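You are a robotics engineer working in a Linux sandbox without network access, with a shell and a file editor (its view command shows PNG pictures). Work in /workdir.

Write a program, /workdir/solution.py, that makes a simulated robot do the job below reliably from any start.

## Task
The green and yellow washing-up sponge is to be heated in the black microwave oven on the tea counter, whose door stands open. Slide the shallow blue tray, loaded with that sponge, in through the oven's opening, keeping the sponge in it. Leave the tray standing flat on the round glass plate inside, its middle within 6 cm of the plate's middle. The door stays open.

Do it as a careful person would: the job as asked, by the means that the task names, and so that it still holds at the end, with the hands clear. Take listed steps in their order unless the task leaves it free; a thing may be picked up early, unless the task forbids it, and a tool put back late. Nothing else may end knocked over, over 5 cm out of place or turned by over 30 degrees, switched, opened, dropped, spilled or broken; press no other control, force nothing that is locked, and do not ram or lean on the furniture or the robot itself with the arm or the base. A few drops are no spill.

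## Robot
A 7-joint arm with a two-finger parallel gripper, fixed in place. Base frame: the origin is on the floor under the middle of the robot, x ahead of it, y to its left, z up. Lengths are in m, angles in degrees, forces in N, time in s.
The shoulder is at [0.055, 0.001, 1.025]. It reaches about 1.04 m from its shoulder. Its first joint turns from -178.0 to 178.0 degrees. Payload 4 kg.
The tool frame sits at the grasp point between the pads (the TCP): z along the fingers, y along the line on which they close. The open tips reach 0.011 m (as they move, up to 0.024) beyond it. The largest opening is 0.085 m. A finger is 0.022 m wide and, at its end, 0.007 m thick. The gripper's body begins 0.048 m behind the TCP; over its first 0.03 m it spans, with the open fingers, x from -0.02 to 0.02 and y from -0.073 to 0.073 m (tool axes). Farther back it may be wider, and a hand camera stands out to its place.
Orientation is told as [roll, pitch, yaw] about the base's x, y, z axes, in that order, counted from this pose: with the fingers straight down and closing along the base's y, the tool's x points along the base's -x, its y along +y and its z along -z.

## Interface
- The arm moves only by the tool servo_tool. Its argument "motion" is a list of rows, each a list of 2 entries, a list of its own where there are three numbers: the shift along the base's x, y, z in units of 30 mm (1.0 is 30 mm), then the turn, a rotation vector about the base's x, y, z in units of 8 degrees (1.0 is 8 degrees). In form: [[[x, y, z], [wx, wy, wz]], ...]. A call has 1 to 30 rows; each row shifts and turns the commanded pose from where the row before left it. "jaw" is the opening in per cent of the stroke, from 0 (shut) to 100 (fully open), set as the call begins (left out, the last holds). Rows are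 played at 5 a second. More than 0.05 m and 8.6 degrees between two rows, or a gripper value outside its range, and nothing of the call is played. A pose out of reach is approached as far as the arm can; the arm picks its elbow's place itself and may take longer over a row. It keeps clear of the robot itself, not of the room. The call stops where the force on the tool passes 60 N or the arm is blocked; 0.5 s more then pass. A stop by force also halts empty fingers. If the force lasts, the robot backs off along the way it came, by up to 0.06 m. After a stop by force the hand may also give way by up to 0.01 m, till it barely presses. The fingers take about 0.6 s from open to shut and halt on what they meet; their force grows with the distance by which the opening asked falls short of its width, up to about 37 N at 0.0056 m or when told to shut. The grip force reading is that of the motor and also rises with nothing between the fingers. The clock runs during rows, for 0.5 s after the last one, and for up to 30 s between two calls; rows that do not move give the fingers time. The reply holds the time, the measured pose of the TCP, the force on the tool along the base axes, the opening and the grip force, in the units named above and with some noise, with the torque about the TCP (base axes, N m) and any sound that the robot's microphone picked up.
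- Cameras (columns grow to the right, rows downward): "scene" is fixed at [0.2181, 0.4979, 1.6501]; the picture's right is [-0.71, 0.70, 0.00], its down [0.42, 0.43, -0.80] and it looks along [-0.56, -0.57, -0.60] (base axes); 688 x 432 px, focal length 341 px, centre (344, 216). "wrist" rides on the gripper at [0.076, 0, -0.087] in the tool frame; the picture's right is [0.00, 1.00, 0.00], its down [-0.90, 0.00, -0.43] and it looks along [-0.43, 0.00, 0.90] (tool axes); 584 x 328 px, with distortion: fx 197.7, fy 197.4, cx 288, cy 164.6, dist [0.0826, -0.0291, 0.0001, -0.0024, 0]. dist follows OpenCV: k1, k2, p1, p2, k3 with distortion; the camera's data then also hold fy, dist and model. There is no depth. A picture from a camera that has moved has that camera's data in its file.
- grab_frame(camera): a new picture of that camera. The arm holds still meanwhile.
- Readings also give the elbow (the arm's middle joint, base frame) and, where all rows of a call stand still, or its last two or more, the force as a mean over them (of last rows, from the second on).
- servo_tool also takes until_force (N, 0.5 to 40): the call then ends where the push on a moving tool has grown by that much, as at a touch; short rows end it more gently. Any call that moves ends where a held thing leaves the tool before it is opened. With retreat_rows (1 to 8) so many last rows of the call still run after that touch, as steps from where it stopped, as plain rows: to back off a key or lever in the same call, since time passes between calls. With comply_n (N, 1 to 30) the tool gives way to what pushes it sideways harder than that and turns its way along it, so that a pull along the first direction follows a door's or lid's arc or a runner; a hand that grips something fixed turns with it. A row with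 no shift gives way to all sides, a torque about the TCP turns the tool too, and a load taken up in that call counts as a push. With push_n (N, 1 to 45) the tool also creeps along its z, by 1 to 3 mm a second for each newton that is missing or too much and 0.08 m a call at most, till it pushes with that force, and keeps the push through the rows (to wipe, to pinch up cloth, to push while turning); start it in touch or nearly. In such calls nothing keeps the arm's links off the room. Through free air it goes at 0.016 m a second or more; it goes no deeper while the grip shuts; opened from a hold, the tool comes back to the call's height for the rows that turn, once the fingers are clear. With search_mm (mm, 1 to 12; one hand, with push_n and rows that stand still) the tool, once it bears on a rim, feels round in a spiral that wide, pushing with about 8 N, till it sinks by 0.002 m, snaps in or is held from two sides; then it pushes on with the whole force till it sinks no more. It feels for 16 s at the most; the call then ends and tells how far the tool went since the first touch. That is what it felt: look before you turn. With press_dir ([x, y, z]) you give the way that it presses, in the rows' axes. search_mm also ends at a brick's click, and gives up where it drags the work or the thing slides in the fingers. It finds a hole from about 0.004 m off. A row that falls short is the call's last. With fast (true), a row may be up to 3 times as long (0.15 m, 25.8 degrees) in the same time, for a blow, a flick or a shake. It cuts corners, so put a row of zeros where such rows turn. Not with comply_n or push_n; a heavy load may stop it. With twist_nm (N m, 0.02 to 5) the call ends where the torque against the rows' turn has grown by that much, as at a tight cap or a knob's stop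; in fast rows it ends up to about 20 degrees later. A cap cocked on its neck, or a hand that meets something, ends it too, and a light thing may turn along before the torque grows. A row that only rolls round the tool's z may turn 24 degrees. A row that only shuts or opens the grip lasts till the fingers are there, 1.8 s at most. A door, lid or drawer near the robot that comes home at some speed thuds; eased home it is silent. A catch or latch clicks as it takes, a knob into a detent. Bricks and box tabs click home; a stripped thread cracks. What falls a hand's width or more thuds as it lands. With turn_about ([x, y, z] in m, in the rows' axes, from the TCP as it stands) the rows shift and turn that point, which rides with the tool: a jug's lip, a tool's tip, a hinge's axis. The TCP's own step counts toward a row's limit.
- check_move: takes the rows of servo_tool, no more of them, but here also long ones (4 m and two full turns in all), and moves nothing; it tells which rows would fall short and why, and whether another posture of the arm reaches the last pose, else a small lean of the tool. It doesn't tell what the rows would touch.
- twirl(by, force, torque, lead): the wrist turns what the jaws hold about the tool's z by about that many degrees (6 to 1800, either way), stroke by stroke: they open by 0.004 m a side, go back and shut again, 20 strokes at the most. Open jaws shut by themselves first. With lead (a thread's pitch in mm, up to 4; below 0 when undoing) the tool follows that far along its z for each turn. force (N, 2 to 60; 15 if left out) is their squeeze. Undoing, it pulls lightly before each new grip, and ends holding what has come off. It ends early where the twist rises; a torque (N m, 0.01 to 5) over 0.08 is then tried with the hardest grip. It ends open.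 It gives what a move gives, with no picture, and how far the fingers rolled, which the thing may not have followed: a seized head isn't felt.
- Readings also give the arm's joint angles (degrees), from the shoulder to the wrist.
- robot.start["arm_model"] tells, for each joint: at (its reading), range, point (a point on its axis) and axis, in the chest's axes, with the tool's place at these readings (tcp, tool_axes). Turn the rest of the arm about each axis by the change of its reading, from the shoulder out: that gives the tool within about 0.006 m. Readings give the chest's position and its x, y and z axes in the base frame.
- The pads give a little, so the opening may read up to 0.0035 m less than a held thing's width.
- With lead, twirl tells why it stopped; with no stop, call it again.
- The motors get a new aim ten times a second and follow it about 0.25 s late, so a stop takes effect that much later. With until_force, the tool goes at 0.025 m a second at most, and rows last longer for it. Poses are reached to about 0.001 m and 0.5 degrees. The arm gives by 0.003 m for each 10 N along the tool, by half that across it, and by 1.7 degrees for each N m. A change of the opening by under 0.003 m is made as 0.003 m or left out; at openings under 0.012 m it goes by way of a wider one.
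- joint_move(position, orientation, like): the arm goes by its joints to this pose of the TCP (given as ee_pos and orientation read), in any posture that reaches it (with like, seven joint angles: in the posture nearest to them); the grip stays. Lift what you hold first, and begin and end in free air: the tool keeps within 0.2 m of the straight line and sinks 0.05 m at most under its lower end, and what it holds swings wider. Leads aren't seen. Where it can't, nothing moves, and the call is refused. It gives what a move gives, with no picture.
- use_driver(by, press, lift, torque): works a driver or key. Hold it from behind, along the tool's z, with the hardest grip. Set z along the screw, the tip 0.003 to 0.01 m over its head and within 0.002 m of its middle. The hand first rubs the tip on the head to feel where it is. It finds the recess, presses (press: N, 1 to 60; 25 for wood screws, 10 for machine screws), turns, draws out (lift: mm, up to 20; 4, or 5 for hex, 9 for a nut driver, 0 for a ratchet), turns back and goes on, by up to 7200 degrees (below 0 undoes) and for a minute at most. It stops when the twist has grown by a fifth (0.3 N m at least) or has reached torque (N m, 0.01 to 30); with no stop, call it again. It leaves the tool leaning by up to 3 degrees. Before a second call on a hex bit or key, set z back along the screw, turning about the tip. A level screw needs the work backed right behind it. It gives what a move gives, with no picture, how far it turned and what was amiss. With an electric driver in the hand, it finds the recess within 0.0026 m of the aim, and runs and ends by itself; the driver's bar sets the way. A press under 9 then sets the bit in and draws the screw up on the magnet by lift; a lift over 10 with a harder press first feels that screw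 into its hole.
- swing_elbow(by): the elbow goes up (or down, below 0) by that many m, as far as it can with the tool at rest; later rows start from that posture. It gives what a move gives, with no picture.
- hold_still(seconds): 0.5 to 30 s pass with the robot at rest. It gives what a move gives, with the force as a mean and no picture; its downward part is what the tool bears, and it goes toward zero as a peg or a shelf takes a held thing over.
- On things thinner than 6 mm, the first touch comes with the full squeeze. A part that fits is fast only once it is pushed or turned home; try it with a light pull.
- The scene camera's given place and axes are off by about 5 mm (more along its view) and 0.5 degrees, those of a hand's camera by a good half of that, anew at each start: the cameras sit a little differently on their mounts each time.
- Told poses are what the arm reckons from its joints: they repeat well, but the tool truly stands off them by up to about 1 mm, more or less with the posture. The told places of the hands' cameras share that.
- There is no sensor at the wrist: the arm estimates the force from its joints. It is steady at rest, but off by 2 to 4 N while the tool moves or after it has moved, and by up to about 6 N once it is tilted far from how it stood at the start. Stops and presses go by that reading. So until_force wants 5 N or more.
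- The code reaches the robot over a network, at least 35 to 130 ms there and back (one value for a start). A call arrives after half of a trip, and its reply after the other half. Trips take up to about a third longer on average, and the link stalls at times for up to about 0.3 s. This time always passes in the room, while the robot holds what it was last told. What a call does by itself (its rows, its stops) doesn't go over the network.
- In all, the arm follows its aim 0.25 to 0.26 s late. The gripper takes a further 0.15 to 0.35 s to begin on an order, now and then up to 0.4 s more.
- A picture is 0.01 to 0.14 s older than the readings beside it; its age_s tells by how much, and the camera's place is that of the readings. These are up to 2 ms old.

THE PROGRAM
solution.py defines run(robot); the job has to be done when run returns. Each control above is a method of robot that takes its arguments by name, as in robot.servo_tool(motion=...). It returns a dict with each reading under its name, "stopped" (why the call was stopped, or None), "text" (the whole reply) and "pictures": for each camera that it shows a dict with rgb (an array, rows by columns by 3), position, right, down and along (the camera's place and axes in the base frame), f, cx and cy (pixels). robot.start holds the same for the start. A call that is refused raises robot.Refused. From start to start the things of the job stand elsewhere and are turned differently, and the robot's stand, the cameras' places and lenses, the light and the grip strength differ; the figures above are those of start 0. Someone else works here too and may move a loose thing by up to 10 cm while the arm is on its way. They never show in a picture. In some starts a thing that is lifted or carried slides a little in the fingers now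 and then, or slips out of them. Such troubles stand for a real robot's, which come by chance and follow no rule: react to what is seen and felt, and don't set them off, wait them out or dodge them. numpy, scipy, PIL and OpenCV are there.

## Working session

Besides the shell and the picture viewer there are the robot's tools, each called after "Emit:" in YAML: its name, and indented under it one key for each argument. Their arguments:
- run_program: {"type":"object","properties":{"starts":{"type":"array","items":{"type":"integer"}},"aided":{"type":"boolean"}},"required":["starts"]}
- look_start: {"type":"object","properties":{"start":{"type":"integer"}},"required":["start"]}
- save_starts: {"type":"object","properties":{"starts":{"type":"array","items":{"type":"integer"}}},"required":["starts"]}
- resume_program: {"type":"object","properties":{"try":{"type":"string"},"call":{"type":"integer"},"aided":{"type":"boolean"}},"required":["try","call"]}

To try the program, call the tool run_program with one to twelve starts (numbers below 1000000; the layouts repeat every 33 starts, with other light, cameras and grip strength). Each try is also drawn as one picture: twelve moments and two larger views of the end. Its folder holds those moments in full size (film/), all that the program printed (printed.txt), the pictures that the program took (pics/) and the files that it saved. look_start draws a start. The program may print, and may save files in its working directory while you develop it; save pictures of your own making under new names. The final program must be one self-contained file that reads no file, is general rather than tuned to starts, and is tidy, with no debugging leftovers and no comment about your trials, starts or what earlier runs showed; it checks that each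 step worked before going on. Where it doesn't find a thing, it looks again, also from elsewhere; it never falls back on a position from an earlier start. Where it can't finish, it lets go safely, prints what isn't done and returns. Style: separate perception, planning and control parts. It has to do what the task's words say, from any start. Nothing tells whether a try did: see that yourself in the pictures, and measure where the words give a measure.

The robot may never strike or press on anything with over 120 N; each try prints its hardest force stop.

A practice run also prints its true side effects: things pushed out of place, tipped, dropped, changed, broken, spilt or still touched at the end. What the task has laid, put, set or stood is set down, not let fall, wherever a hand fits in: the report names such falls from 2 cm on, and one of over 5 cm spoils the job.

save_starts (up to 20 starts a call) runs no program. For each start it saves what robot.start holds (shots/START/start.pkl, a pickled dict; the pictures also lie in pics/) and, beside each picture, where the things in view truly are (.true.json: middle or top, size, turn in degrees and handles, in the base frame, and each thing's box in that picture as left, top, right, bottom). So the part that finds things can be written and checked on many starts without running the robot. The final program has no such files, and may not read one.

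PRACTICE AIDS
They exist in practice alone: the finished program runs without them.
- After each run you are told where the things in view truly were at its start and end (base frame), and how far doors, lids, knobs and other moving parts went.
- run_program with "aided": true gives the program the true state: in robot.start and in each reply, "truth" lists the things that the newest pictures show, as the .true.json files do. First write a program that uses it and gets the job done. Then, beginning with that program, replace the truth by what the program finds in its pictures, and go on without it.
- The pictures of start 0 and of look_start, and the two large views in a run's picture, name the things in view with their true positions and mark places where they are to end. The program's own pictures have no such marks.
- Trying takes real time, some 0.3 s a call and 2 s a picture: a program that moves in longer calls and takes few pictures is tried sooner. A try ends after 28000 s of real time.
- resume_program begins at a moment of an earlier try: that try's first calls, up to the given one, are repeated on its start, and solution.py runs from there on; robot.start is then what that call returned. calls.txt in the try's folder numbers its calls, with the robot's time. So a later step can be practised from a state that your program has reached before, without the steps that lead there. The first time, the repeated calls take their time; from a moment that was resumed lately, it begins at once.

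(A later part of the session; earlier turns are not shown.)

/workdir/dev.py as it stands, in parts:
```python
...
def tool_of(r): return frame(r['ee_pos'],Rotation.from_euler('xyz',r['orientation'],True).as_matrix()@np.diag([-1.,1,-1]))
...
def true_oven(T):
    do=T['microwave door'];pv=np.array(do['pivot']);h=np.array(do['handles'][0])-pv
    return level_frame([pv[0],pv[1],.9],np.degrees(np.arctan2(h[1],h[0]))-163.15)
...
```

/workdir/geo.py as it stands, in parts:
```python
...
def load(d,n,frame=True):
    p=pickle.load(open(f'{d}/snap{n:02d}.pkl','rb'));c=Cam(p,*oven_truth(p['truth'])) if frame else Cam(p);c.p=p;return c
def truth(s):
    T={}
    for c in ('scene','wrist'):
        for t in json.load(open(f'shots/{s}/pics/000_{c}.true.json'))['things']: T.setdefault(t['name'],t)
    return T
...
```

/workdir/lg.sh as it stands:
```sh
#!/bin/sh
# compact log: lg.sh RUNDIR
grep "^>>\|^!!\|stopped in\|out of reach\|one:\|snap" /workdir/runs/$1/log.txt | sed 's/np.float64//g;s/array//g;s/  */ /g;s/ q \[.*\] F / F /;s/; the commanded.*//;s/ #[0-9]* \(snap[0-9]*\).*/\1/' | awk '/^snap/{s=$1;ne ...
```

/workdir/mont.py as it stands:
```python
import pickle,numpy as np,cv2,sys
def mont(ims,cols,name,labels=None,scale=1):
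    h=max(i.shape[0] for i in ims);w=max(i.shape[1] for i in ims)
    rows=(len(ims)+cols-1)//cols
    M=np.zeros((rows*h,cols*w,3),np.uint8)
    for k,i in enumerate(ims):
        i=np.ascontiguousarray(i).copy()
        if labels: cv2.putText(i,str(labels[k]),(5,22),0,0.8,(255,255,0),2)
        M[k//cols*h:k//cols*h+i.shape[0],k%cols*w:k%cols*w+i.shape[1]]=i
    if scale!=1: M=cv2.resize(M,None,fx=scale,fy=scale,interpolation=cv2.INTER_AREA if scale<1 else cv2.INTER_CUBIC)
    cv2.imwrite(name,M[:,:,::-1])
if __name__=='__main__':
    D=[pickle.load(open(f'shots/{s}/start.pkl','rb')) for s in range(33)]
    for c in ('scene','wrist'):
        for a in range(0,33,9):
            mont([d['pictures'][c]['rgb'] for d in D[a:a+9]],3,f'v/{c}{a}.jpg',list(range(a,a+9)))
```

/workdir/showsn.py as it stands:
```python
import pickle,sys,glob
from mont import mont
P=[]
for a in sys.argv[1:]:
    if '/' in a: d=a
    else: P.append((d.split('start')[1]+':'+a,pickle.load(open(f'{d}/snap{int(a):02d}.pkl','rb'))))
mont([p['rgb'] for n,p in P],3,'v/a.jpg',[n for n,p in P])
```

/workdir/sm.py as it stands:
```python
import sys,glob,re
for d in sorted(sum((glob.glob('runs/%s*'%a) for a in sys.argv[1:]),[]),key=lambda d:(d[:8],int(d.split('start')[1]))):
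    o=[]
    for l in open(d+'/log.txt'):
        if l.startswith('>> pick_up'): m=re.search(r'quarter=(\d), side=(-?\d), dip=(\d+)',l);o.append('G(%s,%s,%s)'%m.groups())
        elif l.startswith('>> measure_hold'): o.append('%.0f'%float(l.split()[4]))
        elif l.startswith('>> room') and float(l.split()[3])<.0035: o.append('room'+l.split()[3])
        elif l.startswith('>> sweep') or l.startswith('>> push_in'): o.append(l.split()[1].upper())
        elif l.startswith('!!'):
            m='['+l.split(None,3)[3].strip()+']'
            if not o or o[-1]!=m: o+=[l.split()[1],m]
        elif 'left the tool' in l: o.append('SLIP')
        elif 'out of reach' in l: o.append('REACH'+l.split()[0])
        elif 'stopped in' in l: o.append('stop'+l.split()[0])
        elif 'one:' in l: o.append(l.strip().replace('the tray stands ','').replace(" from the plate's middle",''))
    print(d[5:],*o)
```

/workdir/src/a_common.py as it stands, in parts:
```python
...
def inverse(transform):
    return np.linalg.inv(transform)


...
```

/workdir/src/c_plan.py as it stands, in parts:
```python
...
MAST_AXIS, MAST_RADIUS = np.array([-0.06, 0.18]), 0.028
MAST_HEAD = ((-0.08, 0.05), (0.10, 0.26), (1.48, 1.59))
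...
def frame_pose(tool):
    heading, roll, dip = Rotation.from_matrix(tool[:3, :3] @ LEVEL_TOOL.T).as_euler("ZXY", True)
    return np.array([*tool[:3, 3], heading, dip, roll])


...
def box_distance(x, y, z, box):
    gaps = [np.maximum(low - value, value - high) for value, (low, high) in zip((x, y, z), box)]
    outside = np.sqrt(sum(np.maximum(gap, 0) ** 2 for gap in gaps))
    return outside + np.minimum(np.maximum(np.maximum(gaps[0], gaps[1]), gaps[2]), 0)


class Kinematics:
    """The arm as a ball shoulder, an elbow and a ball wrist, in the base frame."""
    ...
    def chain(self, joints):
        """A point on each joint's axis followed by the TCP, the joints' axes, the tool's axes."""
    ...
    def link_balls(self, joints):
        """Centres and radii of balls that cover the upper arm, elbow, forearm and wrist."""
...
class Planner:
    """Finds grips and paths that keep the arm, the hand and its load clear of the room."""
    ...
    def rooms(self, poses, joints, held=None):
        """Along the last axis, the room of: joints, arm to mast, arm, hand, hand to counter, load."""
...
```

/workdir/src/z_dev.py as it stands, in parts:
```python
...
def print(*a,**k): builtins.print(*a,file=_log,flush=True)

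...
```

Emit:
run_program:
  starts: [1,2,38,40,60,56,37,39,42,44]
  aided: true

```text
start 1: the program ran to its end; ended at 86 s after 36 calls; force stops 0; side effects: none; picture: runs/010_start1/film.png
truly, at the start (base frame, m): ticket tray middle [0.512, -0.18, 0.915], turned -50.0 degrees; microwave plate top [0.486, -0.615, 0.952], turned -140.0 degrees; microwave power dial middle [0.192, -0.612, 1.094], turned to 180.0 degrees (shut 0.0, open 180.0); microwave timer dial middle [0.192, -0.612, 0.997], turned to -0.0 degrees (shut 0.0, open 300.0); microwave door middle [0.407, -0.221, 1.041], turned to 100.0 degrees (shut 0.0, open 100.0)
truly, at the end (base frame, m): ticket tray middle [0.47, -0.596, 0.967], turned -50.0 degrees; microwave door middle [0.407, -0.221, 1.041], turned to 100.0 degrees (shut 0.0, open 100.0); microwave power dial middle [0.192, -0.612, 1.094], turned to 180.0 degrees (shut 0.0, open 180.0); counter sponge middle [0.47, -0.594, 0.972]; microwave turntable middle [0.486, -0.615, 0.948], turned to -0.0 degrees (shut 0.0, open 90.0); microwave timer dial middle [0.192, -0.612, 0.997], turned to -0.0 degrees (shut 0.0, open 300.0); lid middle [0.745, -0.469, 1.11], turned -50.0 degrees
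truly, parts that move: microwave power dial turns from 0 (shut) to 180 (open) degrees: 180 at the start, 180 to 180 on the way, 180 at the end; microwave timer dial turns from 0 (shut) to 300 (open) degrees: -0 at the start, -0 to -0 on the way, -0 at the end; microwave door turns from 0 (shut) to 100 (open) degrees: 100 at the start, 100 to 100 on the way, 100 at the end; microwave turntable turns from 0 (shut) to 90 (open) degrees: 0 at the start, 0 to 0 on the way, -0 at the end

start 2: the program ran to its end; ended at 108 s after 46 calls; force stops 0; side effects: none; picture: runs/010_start2/film.png
truly, at the start (base frame, m): ticket tray middle [0.572, -0.221, 0.915], turned -48.0 degrees; microwave plate top [0.5, -0.653, 0.952], turned -138.0 degrees; microwave door middle [0.412, -0.261, 1.041], turned to 100.0 degrees (shut 0.0, open 100.0); counter sponge middle [0.572, -0.221, 0.92]; mug middle [0.697, -0.135, 0.947], turned -138.0 degrees
truly, at the end (base frame, m): ticket tray middle [0.483, -0.634, 0.967], turned -48.0 degrees; microwave door middle [0.412, -0.261, 1.041], turned to 100.0 degrees (shut 0.0, open 100.0); microwave power dial middle [0.207, -0.658, 1.094], turned to 180.0 degrees (shut 0.0, open 180.0); counter sponge middle [0.487, -0.63, 0.972]; microwave turntable middle [0.5, -0.653, 0.948], turned to 0.0 degrees (shut 0.0, open 90.0); microwave timer dial middle [0.207, -0.658, 0.997], turned to -0.0 degrees (shut 0.0, open 300.0); lid middle [0.756, -0.5, 1.11], turned -48.0 degrees; water bottle middle [0.756, -0.5, 1.006], turned -48.0 degrees
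truly, parts that move: microwave door turns from 0 (shut) to 100 (open) degrees: 100 at the start, 100 to 100 on the way, 100 at the end; microwave power dial turns from 0 (shut) to 180 (open) degrees: 180 at the start, 180 to 180 on the way, 180 at the end; microwave timer dial turns from 0 (shut) to 300 (open) degrees: -0 at the start, -0 to -0 on the way, -0 at the end; kettle switch turns from 0 (shut) to 14 (open) degrees: 0 at the start, 0 to 0 on the way, 0 at the end; microwave turntable turns from 0 (shut) to 90 (open) degrees: 0 at the start, 0 to 0 on the way, 0 at the end

start 38: the program ran to its end; ended at 2 s after 1 calls; force stops 0; side effects: none; picture: runs/010_start38/film.png
truly, at the start (base frame, m): ticket tray middle [0.068, 0.75, 0.915], turned 38.0 degrees; microwave power dial middle [0.416, 0.358, 1.094], turned to 180.0 degrees (shut 0.0, open 180.0); microwave door middle [0.033, 0.587, 1.041], turned to 100.0 degrees (shut 0.0, open 100.0); microwave timer dial middle [0.416, 0.358, 0.997], turned to -0.0 degrees (shut 0.0, open 300.0)
truly, at the end (base frame, m): ticket tray middle [0.068, 0.75, 0.915], turned 38.0 degrees; microwave power dial middle [0.416, 0.358, 1.094], turned to 180.0 degrees (shut 0.0, open 180.0); microwave door middle [0.033, 0.587, 1.041], turned to 100.0 degrees (shut 0.0, open 100.0); microwave timer dial middle [0.416, 0.358, 0.997], turned to -0.0 degrees (shut 0.0, open 300.0)
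truly, parts that move: microwave power dial turns from 0 (shut) to 180 (open) degrees: 180 at the start, 180 to 180 on the way, 180 at the end; microwave door turns from 0 (shut) to 100 (open) degrees: 100 at the start, 100 to 100 on the way, 100 at the end; microwave timer dial turns from 0 (shut) to 300 (open) degrees: -0 at the start, -0 to -0 on the way, -0 at the end

start 40: the program ran to its end; ended at 204 s after 70 calls; force stops 0; side effects: none; picture: runs/010_start40/film.png
truly, at the start (base frame, m): ticket tray middle [0.225, 0.547, 0.915], turned 52.0 degrees; microwave plate top [0.594, 0.525, 0.952], turned -38.0 degrees; microwave door middle [0.222, 0.372, 1.041], turned to 100.0 degrees (shut 0.0, open 100.0); counter sponge middle [0.225, 0.547, 0.92]; mug middle [0.12, 0.656, 0.947], turned -38.0 degrees
truly, at the end (base frame, m): ticket tray middle [0.484, 0.351, 0.941], turned 58.0 degrees; microwave door middle [0.222, 0.372, 1.041], turned to 100.0 degrees (shut 0.0, open 100.0); microwave power dial middle [0.647, 0.237, 1.094], turned to 180.0 degrees (shut 0.0, open 180.0); counter sponge middle [0.476, 0.324, 0.936]; microwave timer dial middle [0.647, 0.237, 0.997], turned to -0.0 degrees (shut 0.0, open 300.0); microwave turntable middle [0.594, 0.525, 0.948], turned to -0.0 degrees (shut 0.0, open 90.0); lid middle [0.399, 0.751, 1.11], turned 52.0 degrees
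truly, parts that move: microwave door turns from 0 (shut) to 100 (open) degrees: 100 at the start, 100 to 100 on the way, 100 at the end; microwave power dial turns from 0 (shut) to 180 (open) degrees: 180 at the start, 180 to 180 on the way, 180 at the end; microwave timer dial turns from 0 (shut) to 300 (open) degrees: -0 at the start, -0 to -0 on the way, -0 at the end; microwave turntable turns from 0 (shut) to 90 (open) degrees: 0 at the start, 0 to 0 on the way, -0 at the end

start 60: the program ran to its end; ended at 138 s after 50 calls; force stops 0; side effects: none; picture: runs/010_start60/film.png
truly, at the start (base frame, m): ticket tray middle [0.123, 0.619, 0.915], turned 51.0 degrees; microwave plate top [0.508, 0.616, 0.952], turned -39.0 degrees; microwave door middle [0.135, 0.464, 1.041], turned to 100.0 degrees (shut 0.0, open 100.0); microwave power dial middle [0.56, 0.327, 1.094], turned to 180.0 degrees (shut 0.0, open 180.0); microwave timer dial middle [0.56, 0.327, 0.997], turned to -0.0 degrees (shut 0.0, open 300.0); counter sponge middle [0.123, 0.619, 0.92]; microwave turntable middle [0.508, 0.616, 0.948], turned to 0.0 degrees (shut 0.0, open 90.0)
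truly, at the end (base frame, m): ticket tray middle [0.494, 0.596, 0.967], turned 52.0 degrees; microwave power dial middle [0.56, 0.327, 1.094], turned to 180.0 degrees (shut 0.0, open 180.0); microwave timer dial middle [0.56, 0.327, 0.997], turned to -0.0 degrees (shut 0.0, open 300.0); counter sponge middle [0.494, 0.597, 0.972]; microwave door middle [0.135, 0.464, 1.041], turned to 100.0 degrees (shut 0.0, open 100.0); microwave turntable middle [0.508, 0.616, 0.948], turned to 0.1 degrees (shut 0.0, open 90.0)
truly, parts that move: microwave door turns from 0 (shut) to 100 (open) degrees: 100 at the start, 100 to 100 on the way, 100 at the end; microwave power dial turns from 0 (shut) to 180 (open) degrees: 180 at the start, 180 to 180 on the way, 180 at the end; microwave timer dial turns from 0 (shut) to 300 (open) degrees: -0 at the start, -0 to -0 on the way, -0 at the end; microwave turntable turns from 0 (shut) to 90 (open) degrees: 0 at the start, 0 to 0.1 on the way, 0.1 at the end

start 56: the program ran to its end; ended at 79 s after 38 calls; force stops 0; side effects: none; picture: runs/010_start56/film.png
truly, at the start (base frame, m): ticket tray middle [0.422, -0.566, 0.915], turned -94.0 degrees; microwave plate top [0.105, -0.766, 0.952], turned 176.0 degrees; microwave power dial middle [-0.102, -0.558, 1.094], turned to 180.0 degrees (shut 0.0, open 180.0); microwave timer dial middle [-0.102, -0.558, 0.997], turned to -0.0 degrees (shut 0.0, open 300.0); microwave door middle [0.325, -0.428, 1.041], turned to 100.0 degrees (shut 0.0, open 100.0); microwave turntable middle [0.105, -0.766, 0.948], turned to 0.0 degrees (shut 0.0, open 90.0)
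truly, at the end (base frame, m): ticket tray middle [0.107, -0.741, 0.967], turned -94.0 degrees; microwave door middle [0.325, -0.428, 1.041], turned to 100.0 degrees (shut 0.0, open 100.0); microwave power dial middle [-0.102, -0.558, 1.094], turned to 180.0 degrees (shut 0.0, open 180.0); counter sponge middle [0.107, -0.742, 0.972]; lid middle [0.393, -0.842, 1.11], turned -94.0 degrees; microwave turntable middle [0.105, -0.766, 0.948], turned to 0.0 degrees (shut 0.0, open 90.0); microwave timer dial middle [-0.102, -0.558, 0.997], turned to -0.0 degrees (shut 0.0, open 300.0); water bottle middle [0.393, -0.842, 1.006], turned -94.0 degrees
truly, parts that move: microwave power dial turns from 0 (shut) to 180 (open) degrees: 180 at the start, 180 to 180 on the way, 180 at the end; microwave timer dial turns from 0 (shut) to 300 (open) degrees: -0 at the start, -0 to -0 on the way, -0 at the end; microwave door turns from 0 (shut) to 100 (open) degrees: 100 at the start, 100 to 100 on the way, 100 at the end; microwave turntable turns from 0 (shut) to 90 (open) degrees: 0 at the start, 0 to 0 on the way, 0 at the end

start 37: the program ran to its end; ended at 87 s after 38 calls; force stops 0; side effects: none; picture: runs/010_start37/film.png
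truly, at the start (base frame, m): ticket tray middle [0.347, -0.489, 0.915], turned -88.0 degrees; microwave door middle [0.181, -0.416, 1.041], turned to 100.0 degrees (shut 0.0, open 100.0); counter sponge middle [0.347, -0.489, 0.92]; mug middle [0.497, -0.504, 0.947], turned -178.0 degrees
truly, at the end (base frame, m): ticket tray middle [-0.007, -0.748, 0.967], turned -88.0 degrees; microwave power dial middle [-0.232, -0.587, 1.094], turned to 180.0 degrees (shut 0.0, open 180.0); microwave door middle [0.181, -0.416, 1.041], turned to 100.0 degrees (shut 0.0, open 100.0); counter sponge middle [-0.007, -0.748, 0.972]; microwave timer dial middle [-0.232, -0.587, 0.997], turned to -0.0 degrees (shut 0.0, open 300.0); microwave turntable middle [-0.005, -0.773, 0.948], turned to -0.0 degrees (shut 0.0, open 90.0); lid middle [0.289, -0.821, 1.11], turned -88.0 degrees
truly, parts that move: microwave door turns from 0 (shut) to 100 (open) degrees: 100 at the start, 100 to 100 on the way, 100 at the end; microwave power dial turns from 0 (shut) to 180 (open) degrees: 180 at the start, 180 to 180 on the way, 180 at the end; microwave timer dial turns from 0 (shut) to 300 (open) degrees: -0 at the start, -0 to -0 on the way, -0 at the end; kettle switch turns from 0 (shut) to 14 (open) degrees: 0 at the start, 0 to 0 on the way, 0 at the end; microwave turntable turns from 0 (shut) to 90 (open) degrees: 0 at the start, 0 to 0 on the way, -0 at the end

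start 39: the program ran to its end; ended at 88 s after 35 calls; force stops 0; side effects: none; picture: runs/010_start39/film.png
truly, at the start (base frame, m): ticket tray middle [0.393, -0.491, 0.915], turned -92.0 degrees; microwave plate top [0.05, -0.752, 0.952], turned 178.0 degrees; microwave door middle [0.259, -0.408, 1.041], turned to 100.0 degrees (shut 0.0, open 100.0); counter sponge middle [0.393, -0.491, 0.92]; mug middle [0.542, -0.516, 0.947], turned 178.0 degrees
truly, at the end (base frame, m): ticket tray middle [0.05, -0.727, 0.967], turned -92.0 degrees; microwave door middle [0.259, -0.408, 1.041], turned to 100.0 degrees (shut 0.0, open 100.0); microwave power dial middle [-0.164, -0.552, 1.094], turned to 180.0 degrees (shut 0.0, open 180.0); counter sponge middle [0.053, -0.726, 0.972]; lid middle [0.341, -0.819, 1.11], turned -92.0 degrees; microwave turntable middle [0.05, -0.752, 0.948], turned to 0.0 degrees (shut 0.0, open 90.0); microwave timer dial middle [-0.164, -0.552, 0.997], turned to -0.0 degrees (shut 0.0, open 300.0); water bottle middle [0.341, -0.819, 1.006], turned -92.0 degrees
truly, parts that move: microwave door turns from 0 (shut) to 100 (open) degrees: 100 at the start, 100 to 100 on the way, 100 at the end; microwave power dial turns from 0 (shut) to 180 (open) degrees: 180 at the start, 180 to 180 on the way, 180 at the end; microwave timer dial turns from 0 (shut) to 300 (open) degrees: -0 at the start, -0 to -0 on the way, -0 at the end; microwave turntable turns from 0 (shut) to 90 (open) degrees: 0 at the start, 0 to 0 on the way, 0 at the end

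start 42: the program ran to its end; ended at 87 s after 36 calls; force stops 0; side effects: none; picture: runs/010_start42/film.png
truly, at the start (base frame, m): ticket tray middle [0.634, -0.102, 0.915], turned -41.0 degrees; microwave plate top [0.628, -0.529, 0.952], turned -131.0 degrees; microwave door middle [0.489, -0.152, 1.041], turned to 99.8 degrees (shut 0.0, open 100.0); counter sponge middle [0.634, -0.102, 0.92]; mug middle [0.746, -0.002, 0.947], turned -131.0 degrees
truly, at the end (base frame, m): ticket tray middle [0.609, -0.515, 0.967], turned -40.0 degrees; microwave door middle [0.489, -0.152, 1.041], turned to 99.8 degrees (shut 0.0, open 100.0); microwave power dial middle [0.337, -0.571, 1.094], turned to 180.0 degrees (shut 0.0, open 180.0); counter sponge middle [0.609, -0.514, 0.972]; microwave turntable middle [0.628, -0.529, 0.948], turned to 0.0 degrees (shut 0.0, open 90.0); microwave timer dial middle [0.337, -0.571, 0.997], turned to -0.0 degrees (shut 0.0, open 300.0); lid middle [0.861, -0.344, 1.11], turned -41.0 degrees; water bottle middle [0.861, -0.344, 1.006], turned -41.0 degrees
truly, parts that move: microwave door turns from 0 (shut) to 100 (open) degrees: 99.8 at the start, 99.8 to 99.8 on the way, 99.8 at the end; microwave power dial turns from 0 (shut) to 180 (open) degrees: 180 at the start, 180 to 180 on the way, 180 at the end; microwave timer dial turns from 0 (shut) to 300 (open) degrees: -0 at the start, -0 to -0 on the way, -0 at the end; microwave turntable turns from 0 (shut) to 90 (open) degrees: 0 at the start, 0 to 0 on the way, 0 at the end

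start 44: the program ran to its end; ended at 86 s after 36 calls; force stops 0; side effects: none; picture: runs/010_start44/film.png
truly, at the start (base frame, m): ticket tray middle [0.395, -0.436, 0.915], turned -95.0 degrees; microwave plate top [0.066, -0.748, 0.952], turned 175.0 degrees; microwave power dial middle [-0.139, -0.537, 1.094], turned to 180.0 degrees (shut 0.0, open 180.0); microwave door middle [0.29, -0.413, 1.041], turned to 100.0 degrees (shut 0.0, open 100.0); microwave timer dial middle [-0.139, -0.537, 0.997], turned to -0.0 degrees (shut 0.0, open 300.0); microwave turntable middle [0.066, -0.748, 0.948], turned to 0.0 degrees (shut 0.0, open 90.0); counter sponge middle [0.395, -0.436, 0.92]
truly, at the end (base frame, m): ticket tray middle [0.068, -0.722, 0.967], turned -95.0 degrees; microwave door middle [0.29, -0.413, 1.041], turned to 100.0 degrees (shut 0.0, open 100.0); microwave power dial middle [-0.139, -0.537, 1.094], turned to 180.0 degrees (shut 0.0, open 180.0); counter sponge middle [0.068, -0.722, 0.972]; microwave turntable middle [0.066, -0.748, 0.948], turned to 0.0 degrees (shut 0.0, open 90.0); lid middle [0.353, -0.827, 1.11], turned -95.0 degrees; microwave timer dial middle [-0.139, -0.537, 0.997], turned to -0.0 degrees (shut 0.0, open 300.0); water bottle middle [0.353, -0.827, 1.006], turned -95.0 degrees
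truly, parts that move: microwave power dial turns from 0 (shut) to 180 (open) degrees: 180 at the start, 180 to 180 on the way, 180 at the end; microwave door turns from 0 (shut) to 100 (open) degrees: 100 at the start, 100 to 100 on the way, 100 at the end; microwave timer dial turns from 0 (shut) to 300 (open) degrees: -0 at the start, -0 to -0 on the way, -0 at the end; microwave turntable turns from 0 (shut) to 90 (open) degrees: 0 at the start, 0 to 0 on the way, 0 at the end
```

```bash
cd /workdir; python sm.py 010
```

```text
010_start1 0 G(0,1,29) 4 7 8 Done: 2.4 cm.
010_start2 SLIP SWEEP 4 G(0,1,29) 6 10 12 Done: 2.5 cm.
010_start37 -0 G(0,1,29) -4 0 1 Done: 2.4 cm.
010_start38 stop#1 Not done: the loaded tray is not in place on the oven's plate: the hand could not be raised for a look round.
010_start39 -0 G(0,1,29) 6 10 16 Done: 2.4 cm.
010_start40 SLIP 0 G(0,1,62) 13 1 G(0,-1,29) 3 SLIP measure_hold [the tray slipped out of the fingers] find_tray [the tray was not found with the sponge in it] Not done: the loaded tray is not in place on the oven's plate: the tray was not found with the sponge in it.
010_start42 0 G(0,1,29) -2 1 2 Done: 2.2 cm.
010_start44 1 G(0,1,29) 3 10 11 Done: 2.5 cm.
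010_start56 -1 G(0,1,29) -4 0 1 Done: 2.4 cm.
010_start60 0 G(0,1,50) 0 1 G(0,-1,29) 1 0 -0 Done: 2.3 cm.
```

```bash
cd /workdir; cat runs/010_start38/log.txt | cut -c1-500; ./lg.sh 010_start40 230 | tail -12; grep -a -B3 -A3 "left the tool" runs/010_start40/log.txt | tail -7 | cut -c1-300; ls runs/010_start40/snap* | tail -1; ./lg.sh 010_start37 | grep hold; ./lg.sh 010_start39 | tail -9
```

```text
  #1 servo 5 t 1.9 [0.1498, 0.3446, 1.2051] q [65, 7, -12, 70, 2, 103, 103] F [0.9, 0.1, 0.3] w 0.0851 0.0 ([0.068, 0.75, 0.915], 38.0, 0) stopped in row 4: the arm was blocked (arm near the robot's body); the commanded pose is now the measured one {'stops so far': 1, 'stopped in row 4': "the arm was blocked (arm near the robot's body); the commanded pose is now the measured one"}
Not done: the loaded tray is not in place on the oven's plate: the hand could not be raised for a look round.
>> let_go 0.0s 
 pick_up Grip(quarter=0, side=-1, dip=29.0, along=(-0.028000000000000004))
 room 0.0224
snap16 measure_hold slide 3.2 [-0.1 0.8 0.1] at [-0.0645 -0.1803 0.1494] yaw 0.1 tilt 0.8 ERR [-1.4 -0.5 0.1] 0.7 true tilt 0
  #49 servo 18 t 123.3 [0.5545, 0.3819, 1.0091] F [-1.7, 0.4, -1.6] w 0.0 23.3 ([0.484, 0.351, 0.941], 58.0, 20) stopped in row 18: the held thing left the tool
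 !! measure_hold Setback the tray slipped out of the fingers
 !! slide_in Setback the tray slipped out of the fingers
 let_go 
snap17 room 0.0337
snap22 room 0.0337
snap23 !! find_tray Unfinished the tray was not found with the sponge in it
 Not done: the loaded tray is not in place on the oven's plate: the tray was not found with the sponge in it.
 let_go 
  #48 snap16 wrist ([0.442, 0.333, 1.065], 51.0, 0)
>> measure_hold 1.3s slide 3.2 [-0.1  0.8  0.1] at [-0.0645 -0.1803  0.1494] yaw 0.1 tilt 0.8 ERR [-1.4 -0.5  0.1] 0.7 true tilt 0
>> carry 10.7s 
  #49 servo 18 t 123.3 [0.5545, 0.3819, 1.0091] q [22, 25, -7, 118, 42, -28, -25] F [-1.7, 0.4, -1.6] w 0.0 23.3 ([0.484, 0.351, 0.941], 58.0, 20) stopped in row 18: the held thing left the tool; the commanded pose is now the measured one {'stopped in row 18': 'the held thing left the tool; the comm
!! measure_hold Setback the tray slipped out of the fingers
!! slide_in Setback the tray slipped out of the fingers
  #50 servo 4 t 125.0 [0.5546, 0.3819, 1.0089] q [22, 25, -7, 118, 42, -28, -25] F [-2.7, -0.2, -1.9] w 0.0168 0.1 ([0.484, 0.351, 0.941], 58.0, 20)  
runs/010_start40/snap23.pkl
snap10 measure_hold slide -0.1 [ 0.2 -0. -0.1] at [-0.0936 0.1789 0.0383] yaw -0.4 tilt 0.1 ERR [-1.4 -0.4 -0. ] 0.3 true tilt 0
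snap11 measure_hold slide -3.5 [ 1.6 -0.4 -0.1] at [-0.068 -0.1807 0.1539] yaw -0.2 tilt 1.8 ERR [ 2.5 -0.4 -1.6] 0.4 true tilt 1
snap12 measure_hold slide 0.5 [ 0. 0.2 -0.1] at [ 0.0779 -0.1811 0.0764] yaw 0.1 tilt 0.5 ERR [-3.4 0.4 0.8] -0.2 true tilt 0
snap13 measure_hold slide 1.2 [-0. -0.7 0. ] at [ 0.1566 -0.1813 0.0598] yaw 0.3 tilt 0.9 ERR [-1.7 0.3 1.4] -0.1 true tilt 1
snap11 measure_hold slide 9.8 [0. 4.4 0. ] at [ 0.0757 -0.181 0.0764] yaw 0.1 tilt 0.3 ERR [-3. -0.5 1.8] 0.2 true tilt 0
 room 0.0069
 room 0.008
 room 0.006
 room 0.004
 room 0.008
snap12 measure_hold slide 16.1 [-0.1 5.8 -0.1] at [ 0.157 -0.1823 0.0529] yaw 0.1 tilt 1.0 ERR [-2.5 0.6 2.2] 0.2 true tilt 1
snap13 confirm_tray at [ 0.1549 -0.1811 0.052 ] yaw -0.4 tilt 0.0 ERR [-0. -0.6 1.2] -0.3 true tilt 0 sp [-4. 2.] 0 [-1. 2. 21.]
 Done: the tray stands 2.4 cm from the plate's middle.
```

View /workdir/runs/010_start38/film.png

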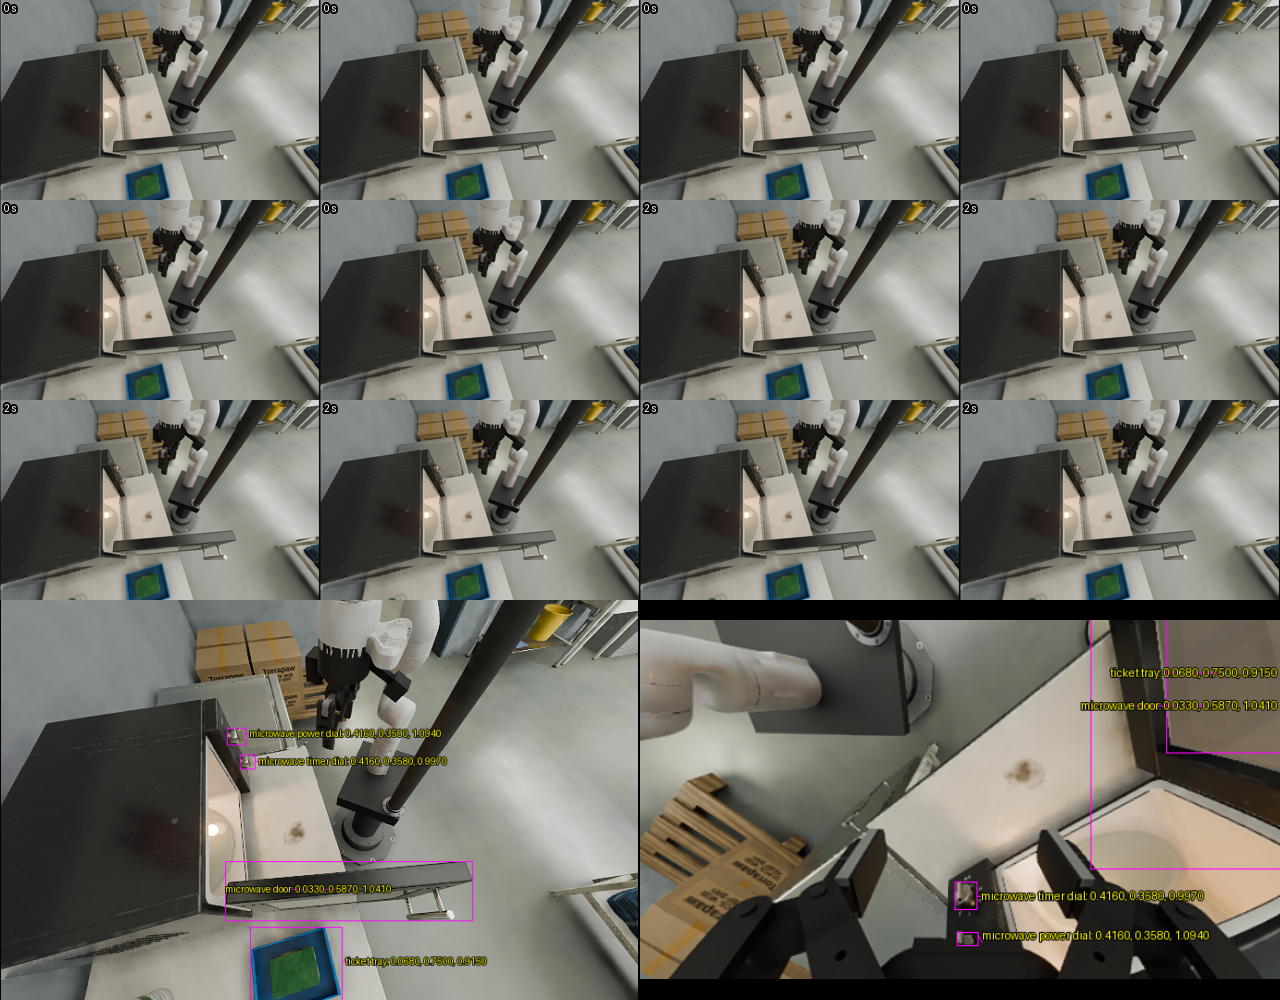

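```bash
cd /workdir; python showsn.py runs/010_start40 16 17 18 19 22 23; grep -a "#4[3-9] \|#5[01] " runs/010_start40/log.txt | cut -c1-170; for d in runs/00[5-9]_* runs/010*; do [ -f $d/log.txt ] && grep -a -B12 "left the tool" $d/log.txt | grep -a servo | awk -v d=$d '{if($0~/left the tool/){print d, "grip t",g, "slip", $0}; if($3==4 && $0~/ w 0.003/){g=$5" z "$8}}' | sed 's/q \[.*w 0.0 / /;s/: the held.*//' ; done; head -3 runs/007_start5/log.txt | cut -c1-400
```

```text
  #43 servo 11 t 113.0 [0.4913, 0.2148, 0.9296] q [-6, 32, -2, 132, 76, -55, -17] F [-1.0, 2.0, -0.4] w 0.0168 0.1 ([0.453, 0.266, 0.915], 62.0, 0)  
  #44 servo 4 t 114.8 [0.4913, 0.2149, 0.9297] q [-6, 32, -2, 132, 76, -55, -18] F [-1.0, 2.4, -0.1] w 0.0036 24.7 ([0.453, 0.266, 0.915], 62.0, 0)  
  #45 servo 6 t 116.5 [0.491, 0.2141, 0.9676] q [-7, 25, -2, 131, 81, -54, -26] F [-0.3, -0.5, -2.0] w 0.0036 24.9 ([0.453, 0.265, 0.952], 62.0, 1)  
  #46 snap15 wrist ([0.453, 0.265, 0.952], 62.0, 1)
  #47 servo 8 t 119.0 [0.4707, 0.2755, 1.0824] q [4, 3, -10, 130, 78, -33, -55] F [-2.0, 0.0, -2.7] w 0.0036 25.0 ([0.442, 0.333, 1.065], 51.0, 0)  
  #48 snap16 wrist ([0.442, 0.333, 1.065], 51.0, 0)
  #49 servo 18 t 123.3 [0.5545, 0.3819, 1.0091] q [22, 25, -7, 118, 42, -28, -25] F [-1.7, 0.4, -1.6] w 0.0 23.3 ([0.484, 0.351, 0.941], 58.0, 20) stopped in row 18: the 
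  #50 servo 4 t 125.0 [0.5546, 0.3819, 1.0089] q [22, 25, -7, 118, 42, -28, -25] F [-2.7, -0.2, -1.9] w 0.0168 0.1 ([0.484, 0.351, 0.941], 58.0, 20)  
  #51 servo 30 t 131.6 [0.4975, 0.3047, 1.0156] q [15, 22, -2, 137, 41, -53, -14] F [-1.8, 1.2, -1.5] w 0.0168 0.0 ([0.484, 0.351, 0.941], 58.0, 20)  
runs/007_start27 grip t 44.6 z 0.9372] slip   #19 servo 7 t 46.6 [0.0657, 0.6408, 0.9733]  31.1 ([0.121, 0.62, 0.915], 51.0, 0) stopped in row 7
runs/007_start7 grip t 80.2 z 0.931] slip   #43 servo 7 t 81.8 [0.5061, 0.2338, 0.9634]  24.2 ([0.468, 0.285, 0.915], 62.0, 0) stopped in row 6
runs/007_start8 grip t 32.4 z 0.9367] slip   #19 servo 7 t 34.3 [0.3798, -0.5097, 0.9725]  23.6 ([0.318, -0.525, 0.915], -94.0, 0) stopped in row 7
runs/008_start1 grip t 112.7 z 0.9316] slip   #48 servo 11 t 116.0 [0.2746, -0.392, 1.0212]  32.1 ([0.246, -0.451, 0.915], -19.0, 0) stopped in row 5
runs/008_start2 grip t 48.4 z 0.9314] slip   #24 servo 6 t 50.0 [0.5979, -0.1624, 0.9678]  23.2 ([0.574, -0.22, 0.915], -48.0, 0) stopped in row 6
runs/008_start2 grip t 123.5 z 0.9324] slip   #55 servo 6 t 125.4 [0.2189, -0.4482, 0.9658]  23.3 ([0.23, -0.508, 0.915], -17.0, 0) stopped in row 6
runs/008_start2 grip t 216.7 z 0.9315] slip   #105 servo 9 t 219.8 [0.2902, -0.4239, 1.007]  23.4 ([0.259, -0.484, 0.915], -30.0, 0) stopped in row 4
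runs/010_start2 grip t 47.1 z 0.9292] slip   #22 servo 6 t 48.9 [0.5966, -0.1615, 0.9678]  23.3 ([0.574, -0.219, 0.915], -48.0, 0) stopped in row 6
runs/010_start40 grip t 56.2 z 0.935] slip   #24 servo 6 t 58.2 [0.1679, 0.5671, 0.9733]  23.6 ([0.22, 0.549, 0.915], 52.0, 0) stopped in row 6
runs/010_start40 grip t 114.8 z 0.9297] slip   #49 servo 18 t 123.3 [0.5545, 0.3819, 1.0091]  23.3 ([0.484, 0.351, 0.941], 58.0, 20) stopped in row 18
  #1 servo 5 t 1.8 [0.2257, 0.3012, 1.2401] q [65, 6, 5, 64, -1, 110, 120] F [-0.4, 0.5, -0.9] w 0.0851 0.1 ([0.068, 0.75, 0.915], 38.0, 0)  
  #2 servo 4 t 3.9 [0.2256, 0.3012, 1.2399] q [65, 6, 5, 64, -1, 110, 120] F [-0.4, 0.5, -0.9] w 0.0166 0.1 ([0.068, 0.75, 0.915], 38.0, 0)  
  #3 joint 0 t 10.7 [0.4285, 0.3685, 1.3872] q [44, -5, 0, 75, -1, 52, 1] F [-0.4, 2.1, 2.2] w 0.0166 0.1 ([0.068, 0.75, 0.915], 38.0, 0)  
```

View /workdir/v/a.jpg

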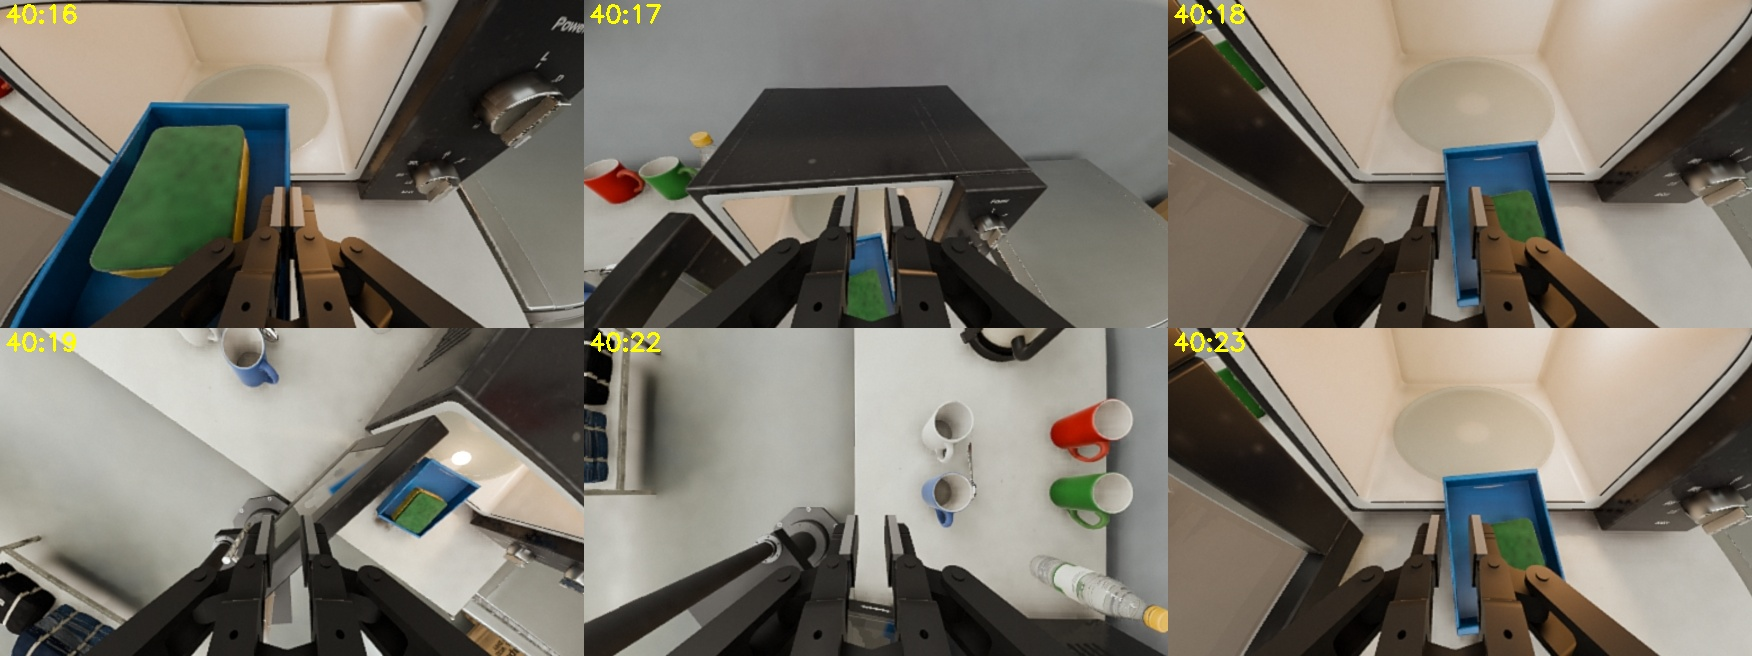

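```bash
cd /workdir; cat > t7.py <<'E'
from t4 import *
def mast(K,q):
    l,r=K.link_balls(np.array(q,float));return ((np.linalg.norm(l[:,:2]-MAST_AXIS,axis=-1)-MAST_RADIUS-r).min()*1000).round(),((box_distance(*l.T,MAST_HEAD)-r).min()*1000).round(),(box_distance(*l.T,MAST_HEAD)-r).argmin()
if __name__=='__main__':
  for s in range(33):
    D=pickle.load(open(f'shots/{s}/start.pkl','rb'));K=Kinematics(D);q=D['joint angles']
    if q[0]>20 or s in (0,1):
        o=true_oven(truth(s));P=Planner(K,o,100);p=frame_pose(inverse(o)@tool_of(D))
        print(s,np.array(q),np.array(D['ee_pos'])*1000,'oven',p[:3]*1000,'room',P.rooms(p,np.array(q))*1000,mast(K,q),'cam',np.array(D['pictures']['scene']['position'])*100,K.shoulder*1000)
  K=Kinematics(pickle.load(open(f'shots/5/start.pkl','rb')))
  print(mast(K,[65,7,-12,70,2,103,103]),mast(K,[65,6,5,64,-1,110,120]),K.chain(np.array([65.,7,-12,70,2,103,103]))[0][[3,5,7]]*1000)
E
python t7.py
```

```text
0 [-103.   10.    0.   84.    0.   87.  -77.] [ -24. -375. 1111.] oven [-215. -183.  211.] room [ 78. 110. 199. 135. 741.] (np.float64(159.0), np.float64(110.0), np.int64(3)) cam [ 22.  50. 165.] [  60.    0. 1025.]
1 [-74.   8.  22.  72.  -3. 100. -85.] [  51. -373. 1184.] oven [-287. -354.  284.] room [  52.  103.  200.  239. 1030.] (np.float64(163.0), np.float64(103.0), np.int64(3)) cam [ 22.  50. 149.] [  60.    0. 1025.]
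5 [ 66.   4.   6.  79.  -0.  96. 120.] [ 226.  301. 1172.] oven [-198. -328.  272.] room [ 62.   1. 252. 166. 983.] (np.float64(88.0), np.float64(1.0), np.int64(5)) cam [  5.  65. 164.] [  60.   -0. 1025.]
7 [ 58.   6.   1.  67.  -0. 107. 123.] [ 243.  288. 1228.] oven [-225.  -52.  328.] room [  29.    4.  186.   62. 1210.] (np.float64(88.0), np.float64(4.0), np.int64(4)) cam [ 22.  50. 149.] [  60.    0. 1025.]
10 [ 42.  15.  -2.  65.   0. 100. 136.] [ 360.  286. 1179.] oven [-239. -153.  279.] room [  50.   25.  228.  122. 1012.] (np.float64(112.0), np.float64(25.0), np.int64(4)) cam [  5.  65. 149.] [  60.   -0. 1025.]
15 [105. -26.  70.  80.  26. 108. 152.] [ 376.  -24. 1194.] oven [-272. -186.  294.] room [  28.  209.  257.  163. 1072.] (np.float64(222.0), np.float64(209.0), np.int64(4)) cam [  5.  50. 165.] [  60.   -0. 1025.]
24 [ 71.   5.  -0.  89.   0.  86. 108.] [ 170.  336. 1112.] oven [-242. -212.  212.] room [ 83.  -3. 261. 163. 745.] (np.float64(83.0), np.float64(-3.0), np.int64(5)) cam [  5.  65. 149.] [  60.    0. 1025.]
27 [ 42.  15.  -1.  64.   0. 101. 136.] [ 364.  289. 1181.] oven [-166. -272.  281.] room [  48.   29.  243.  159. 1022.] (np.float64(114.0), np.float64(29.0), np.int64(4)) cam [  5.  65. 149.] [  60.   -0. 1025.]
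(np.float64(83.0), np.float64(-11.0), np.int64(5)) (np.float64(82.0), np.float64(-1.0), np.int64(5)) [[  82.   46. 1442.]
 [ 153.  344. 1514.]
 [ 156.  344. 1204.]]
```

Emit:
save_starts:
  starts: [38,71,104,137,170,40,73,60,93]

```text
shots/38: start.pkl, pics/000_scene.true.json, pics/000_wrist.true.json
shots/71: start.pkl, pics/000_scene.true.json, pics/000_wrist.true.json
shots/104: start.pkl, pics/000_scene.true.json, pics/000_wrist.true.json
shots/137: start.pkl, pics/000_scene.true.json, pics/000_wrist.true.json
shots/170: start.pkl, pics/000_scene.true.json, pics/000_wrist.true.json
shots/40: start.pkl, pics/000_scene.true.json, pics/000_wrist.true.json
shots/73: start.pkl, pics/000_scene.true.json, pics/000_wrist.true.json
shots/60: start.pkl, pics/000_scene.true.json, pics/000_wrist.true.json
shots/93: start.pkl, pics/000_scene.true.json, pics/000_wrist.true.json
```

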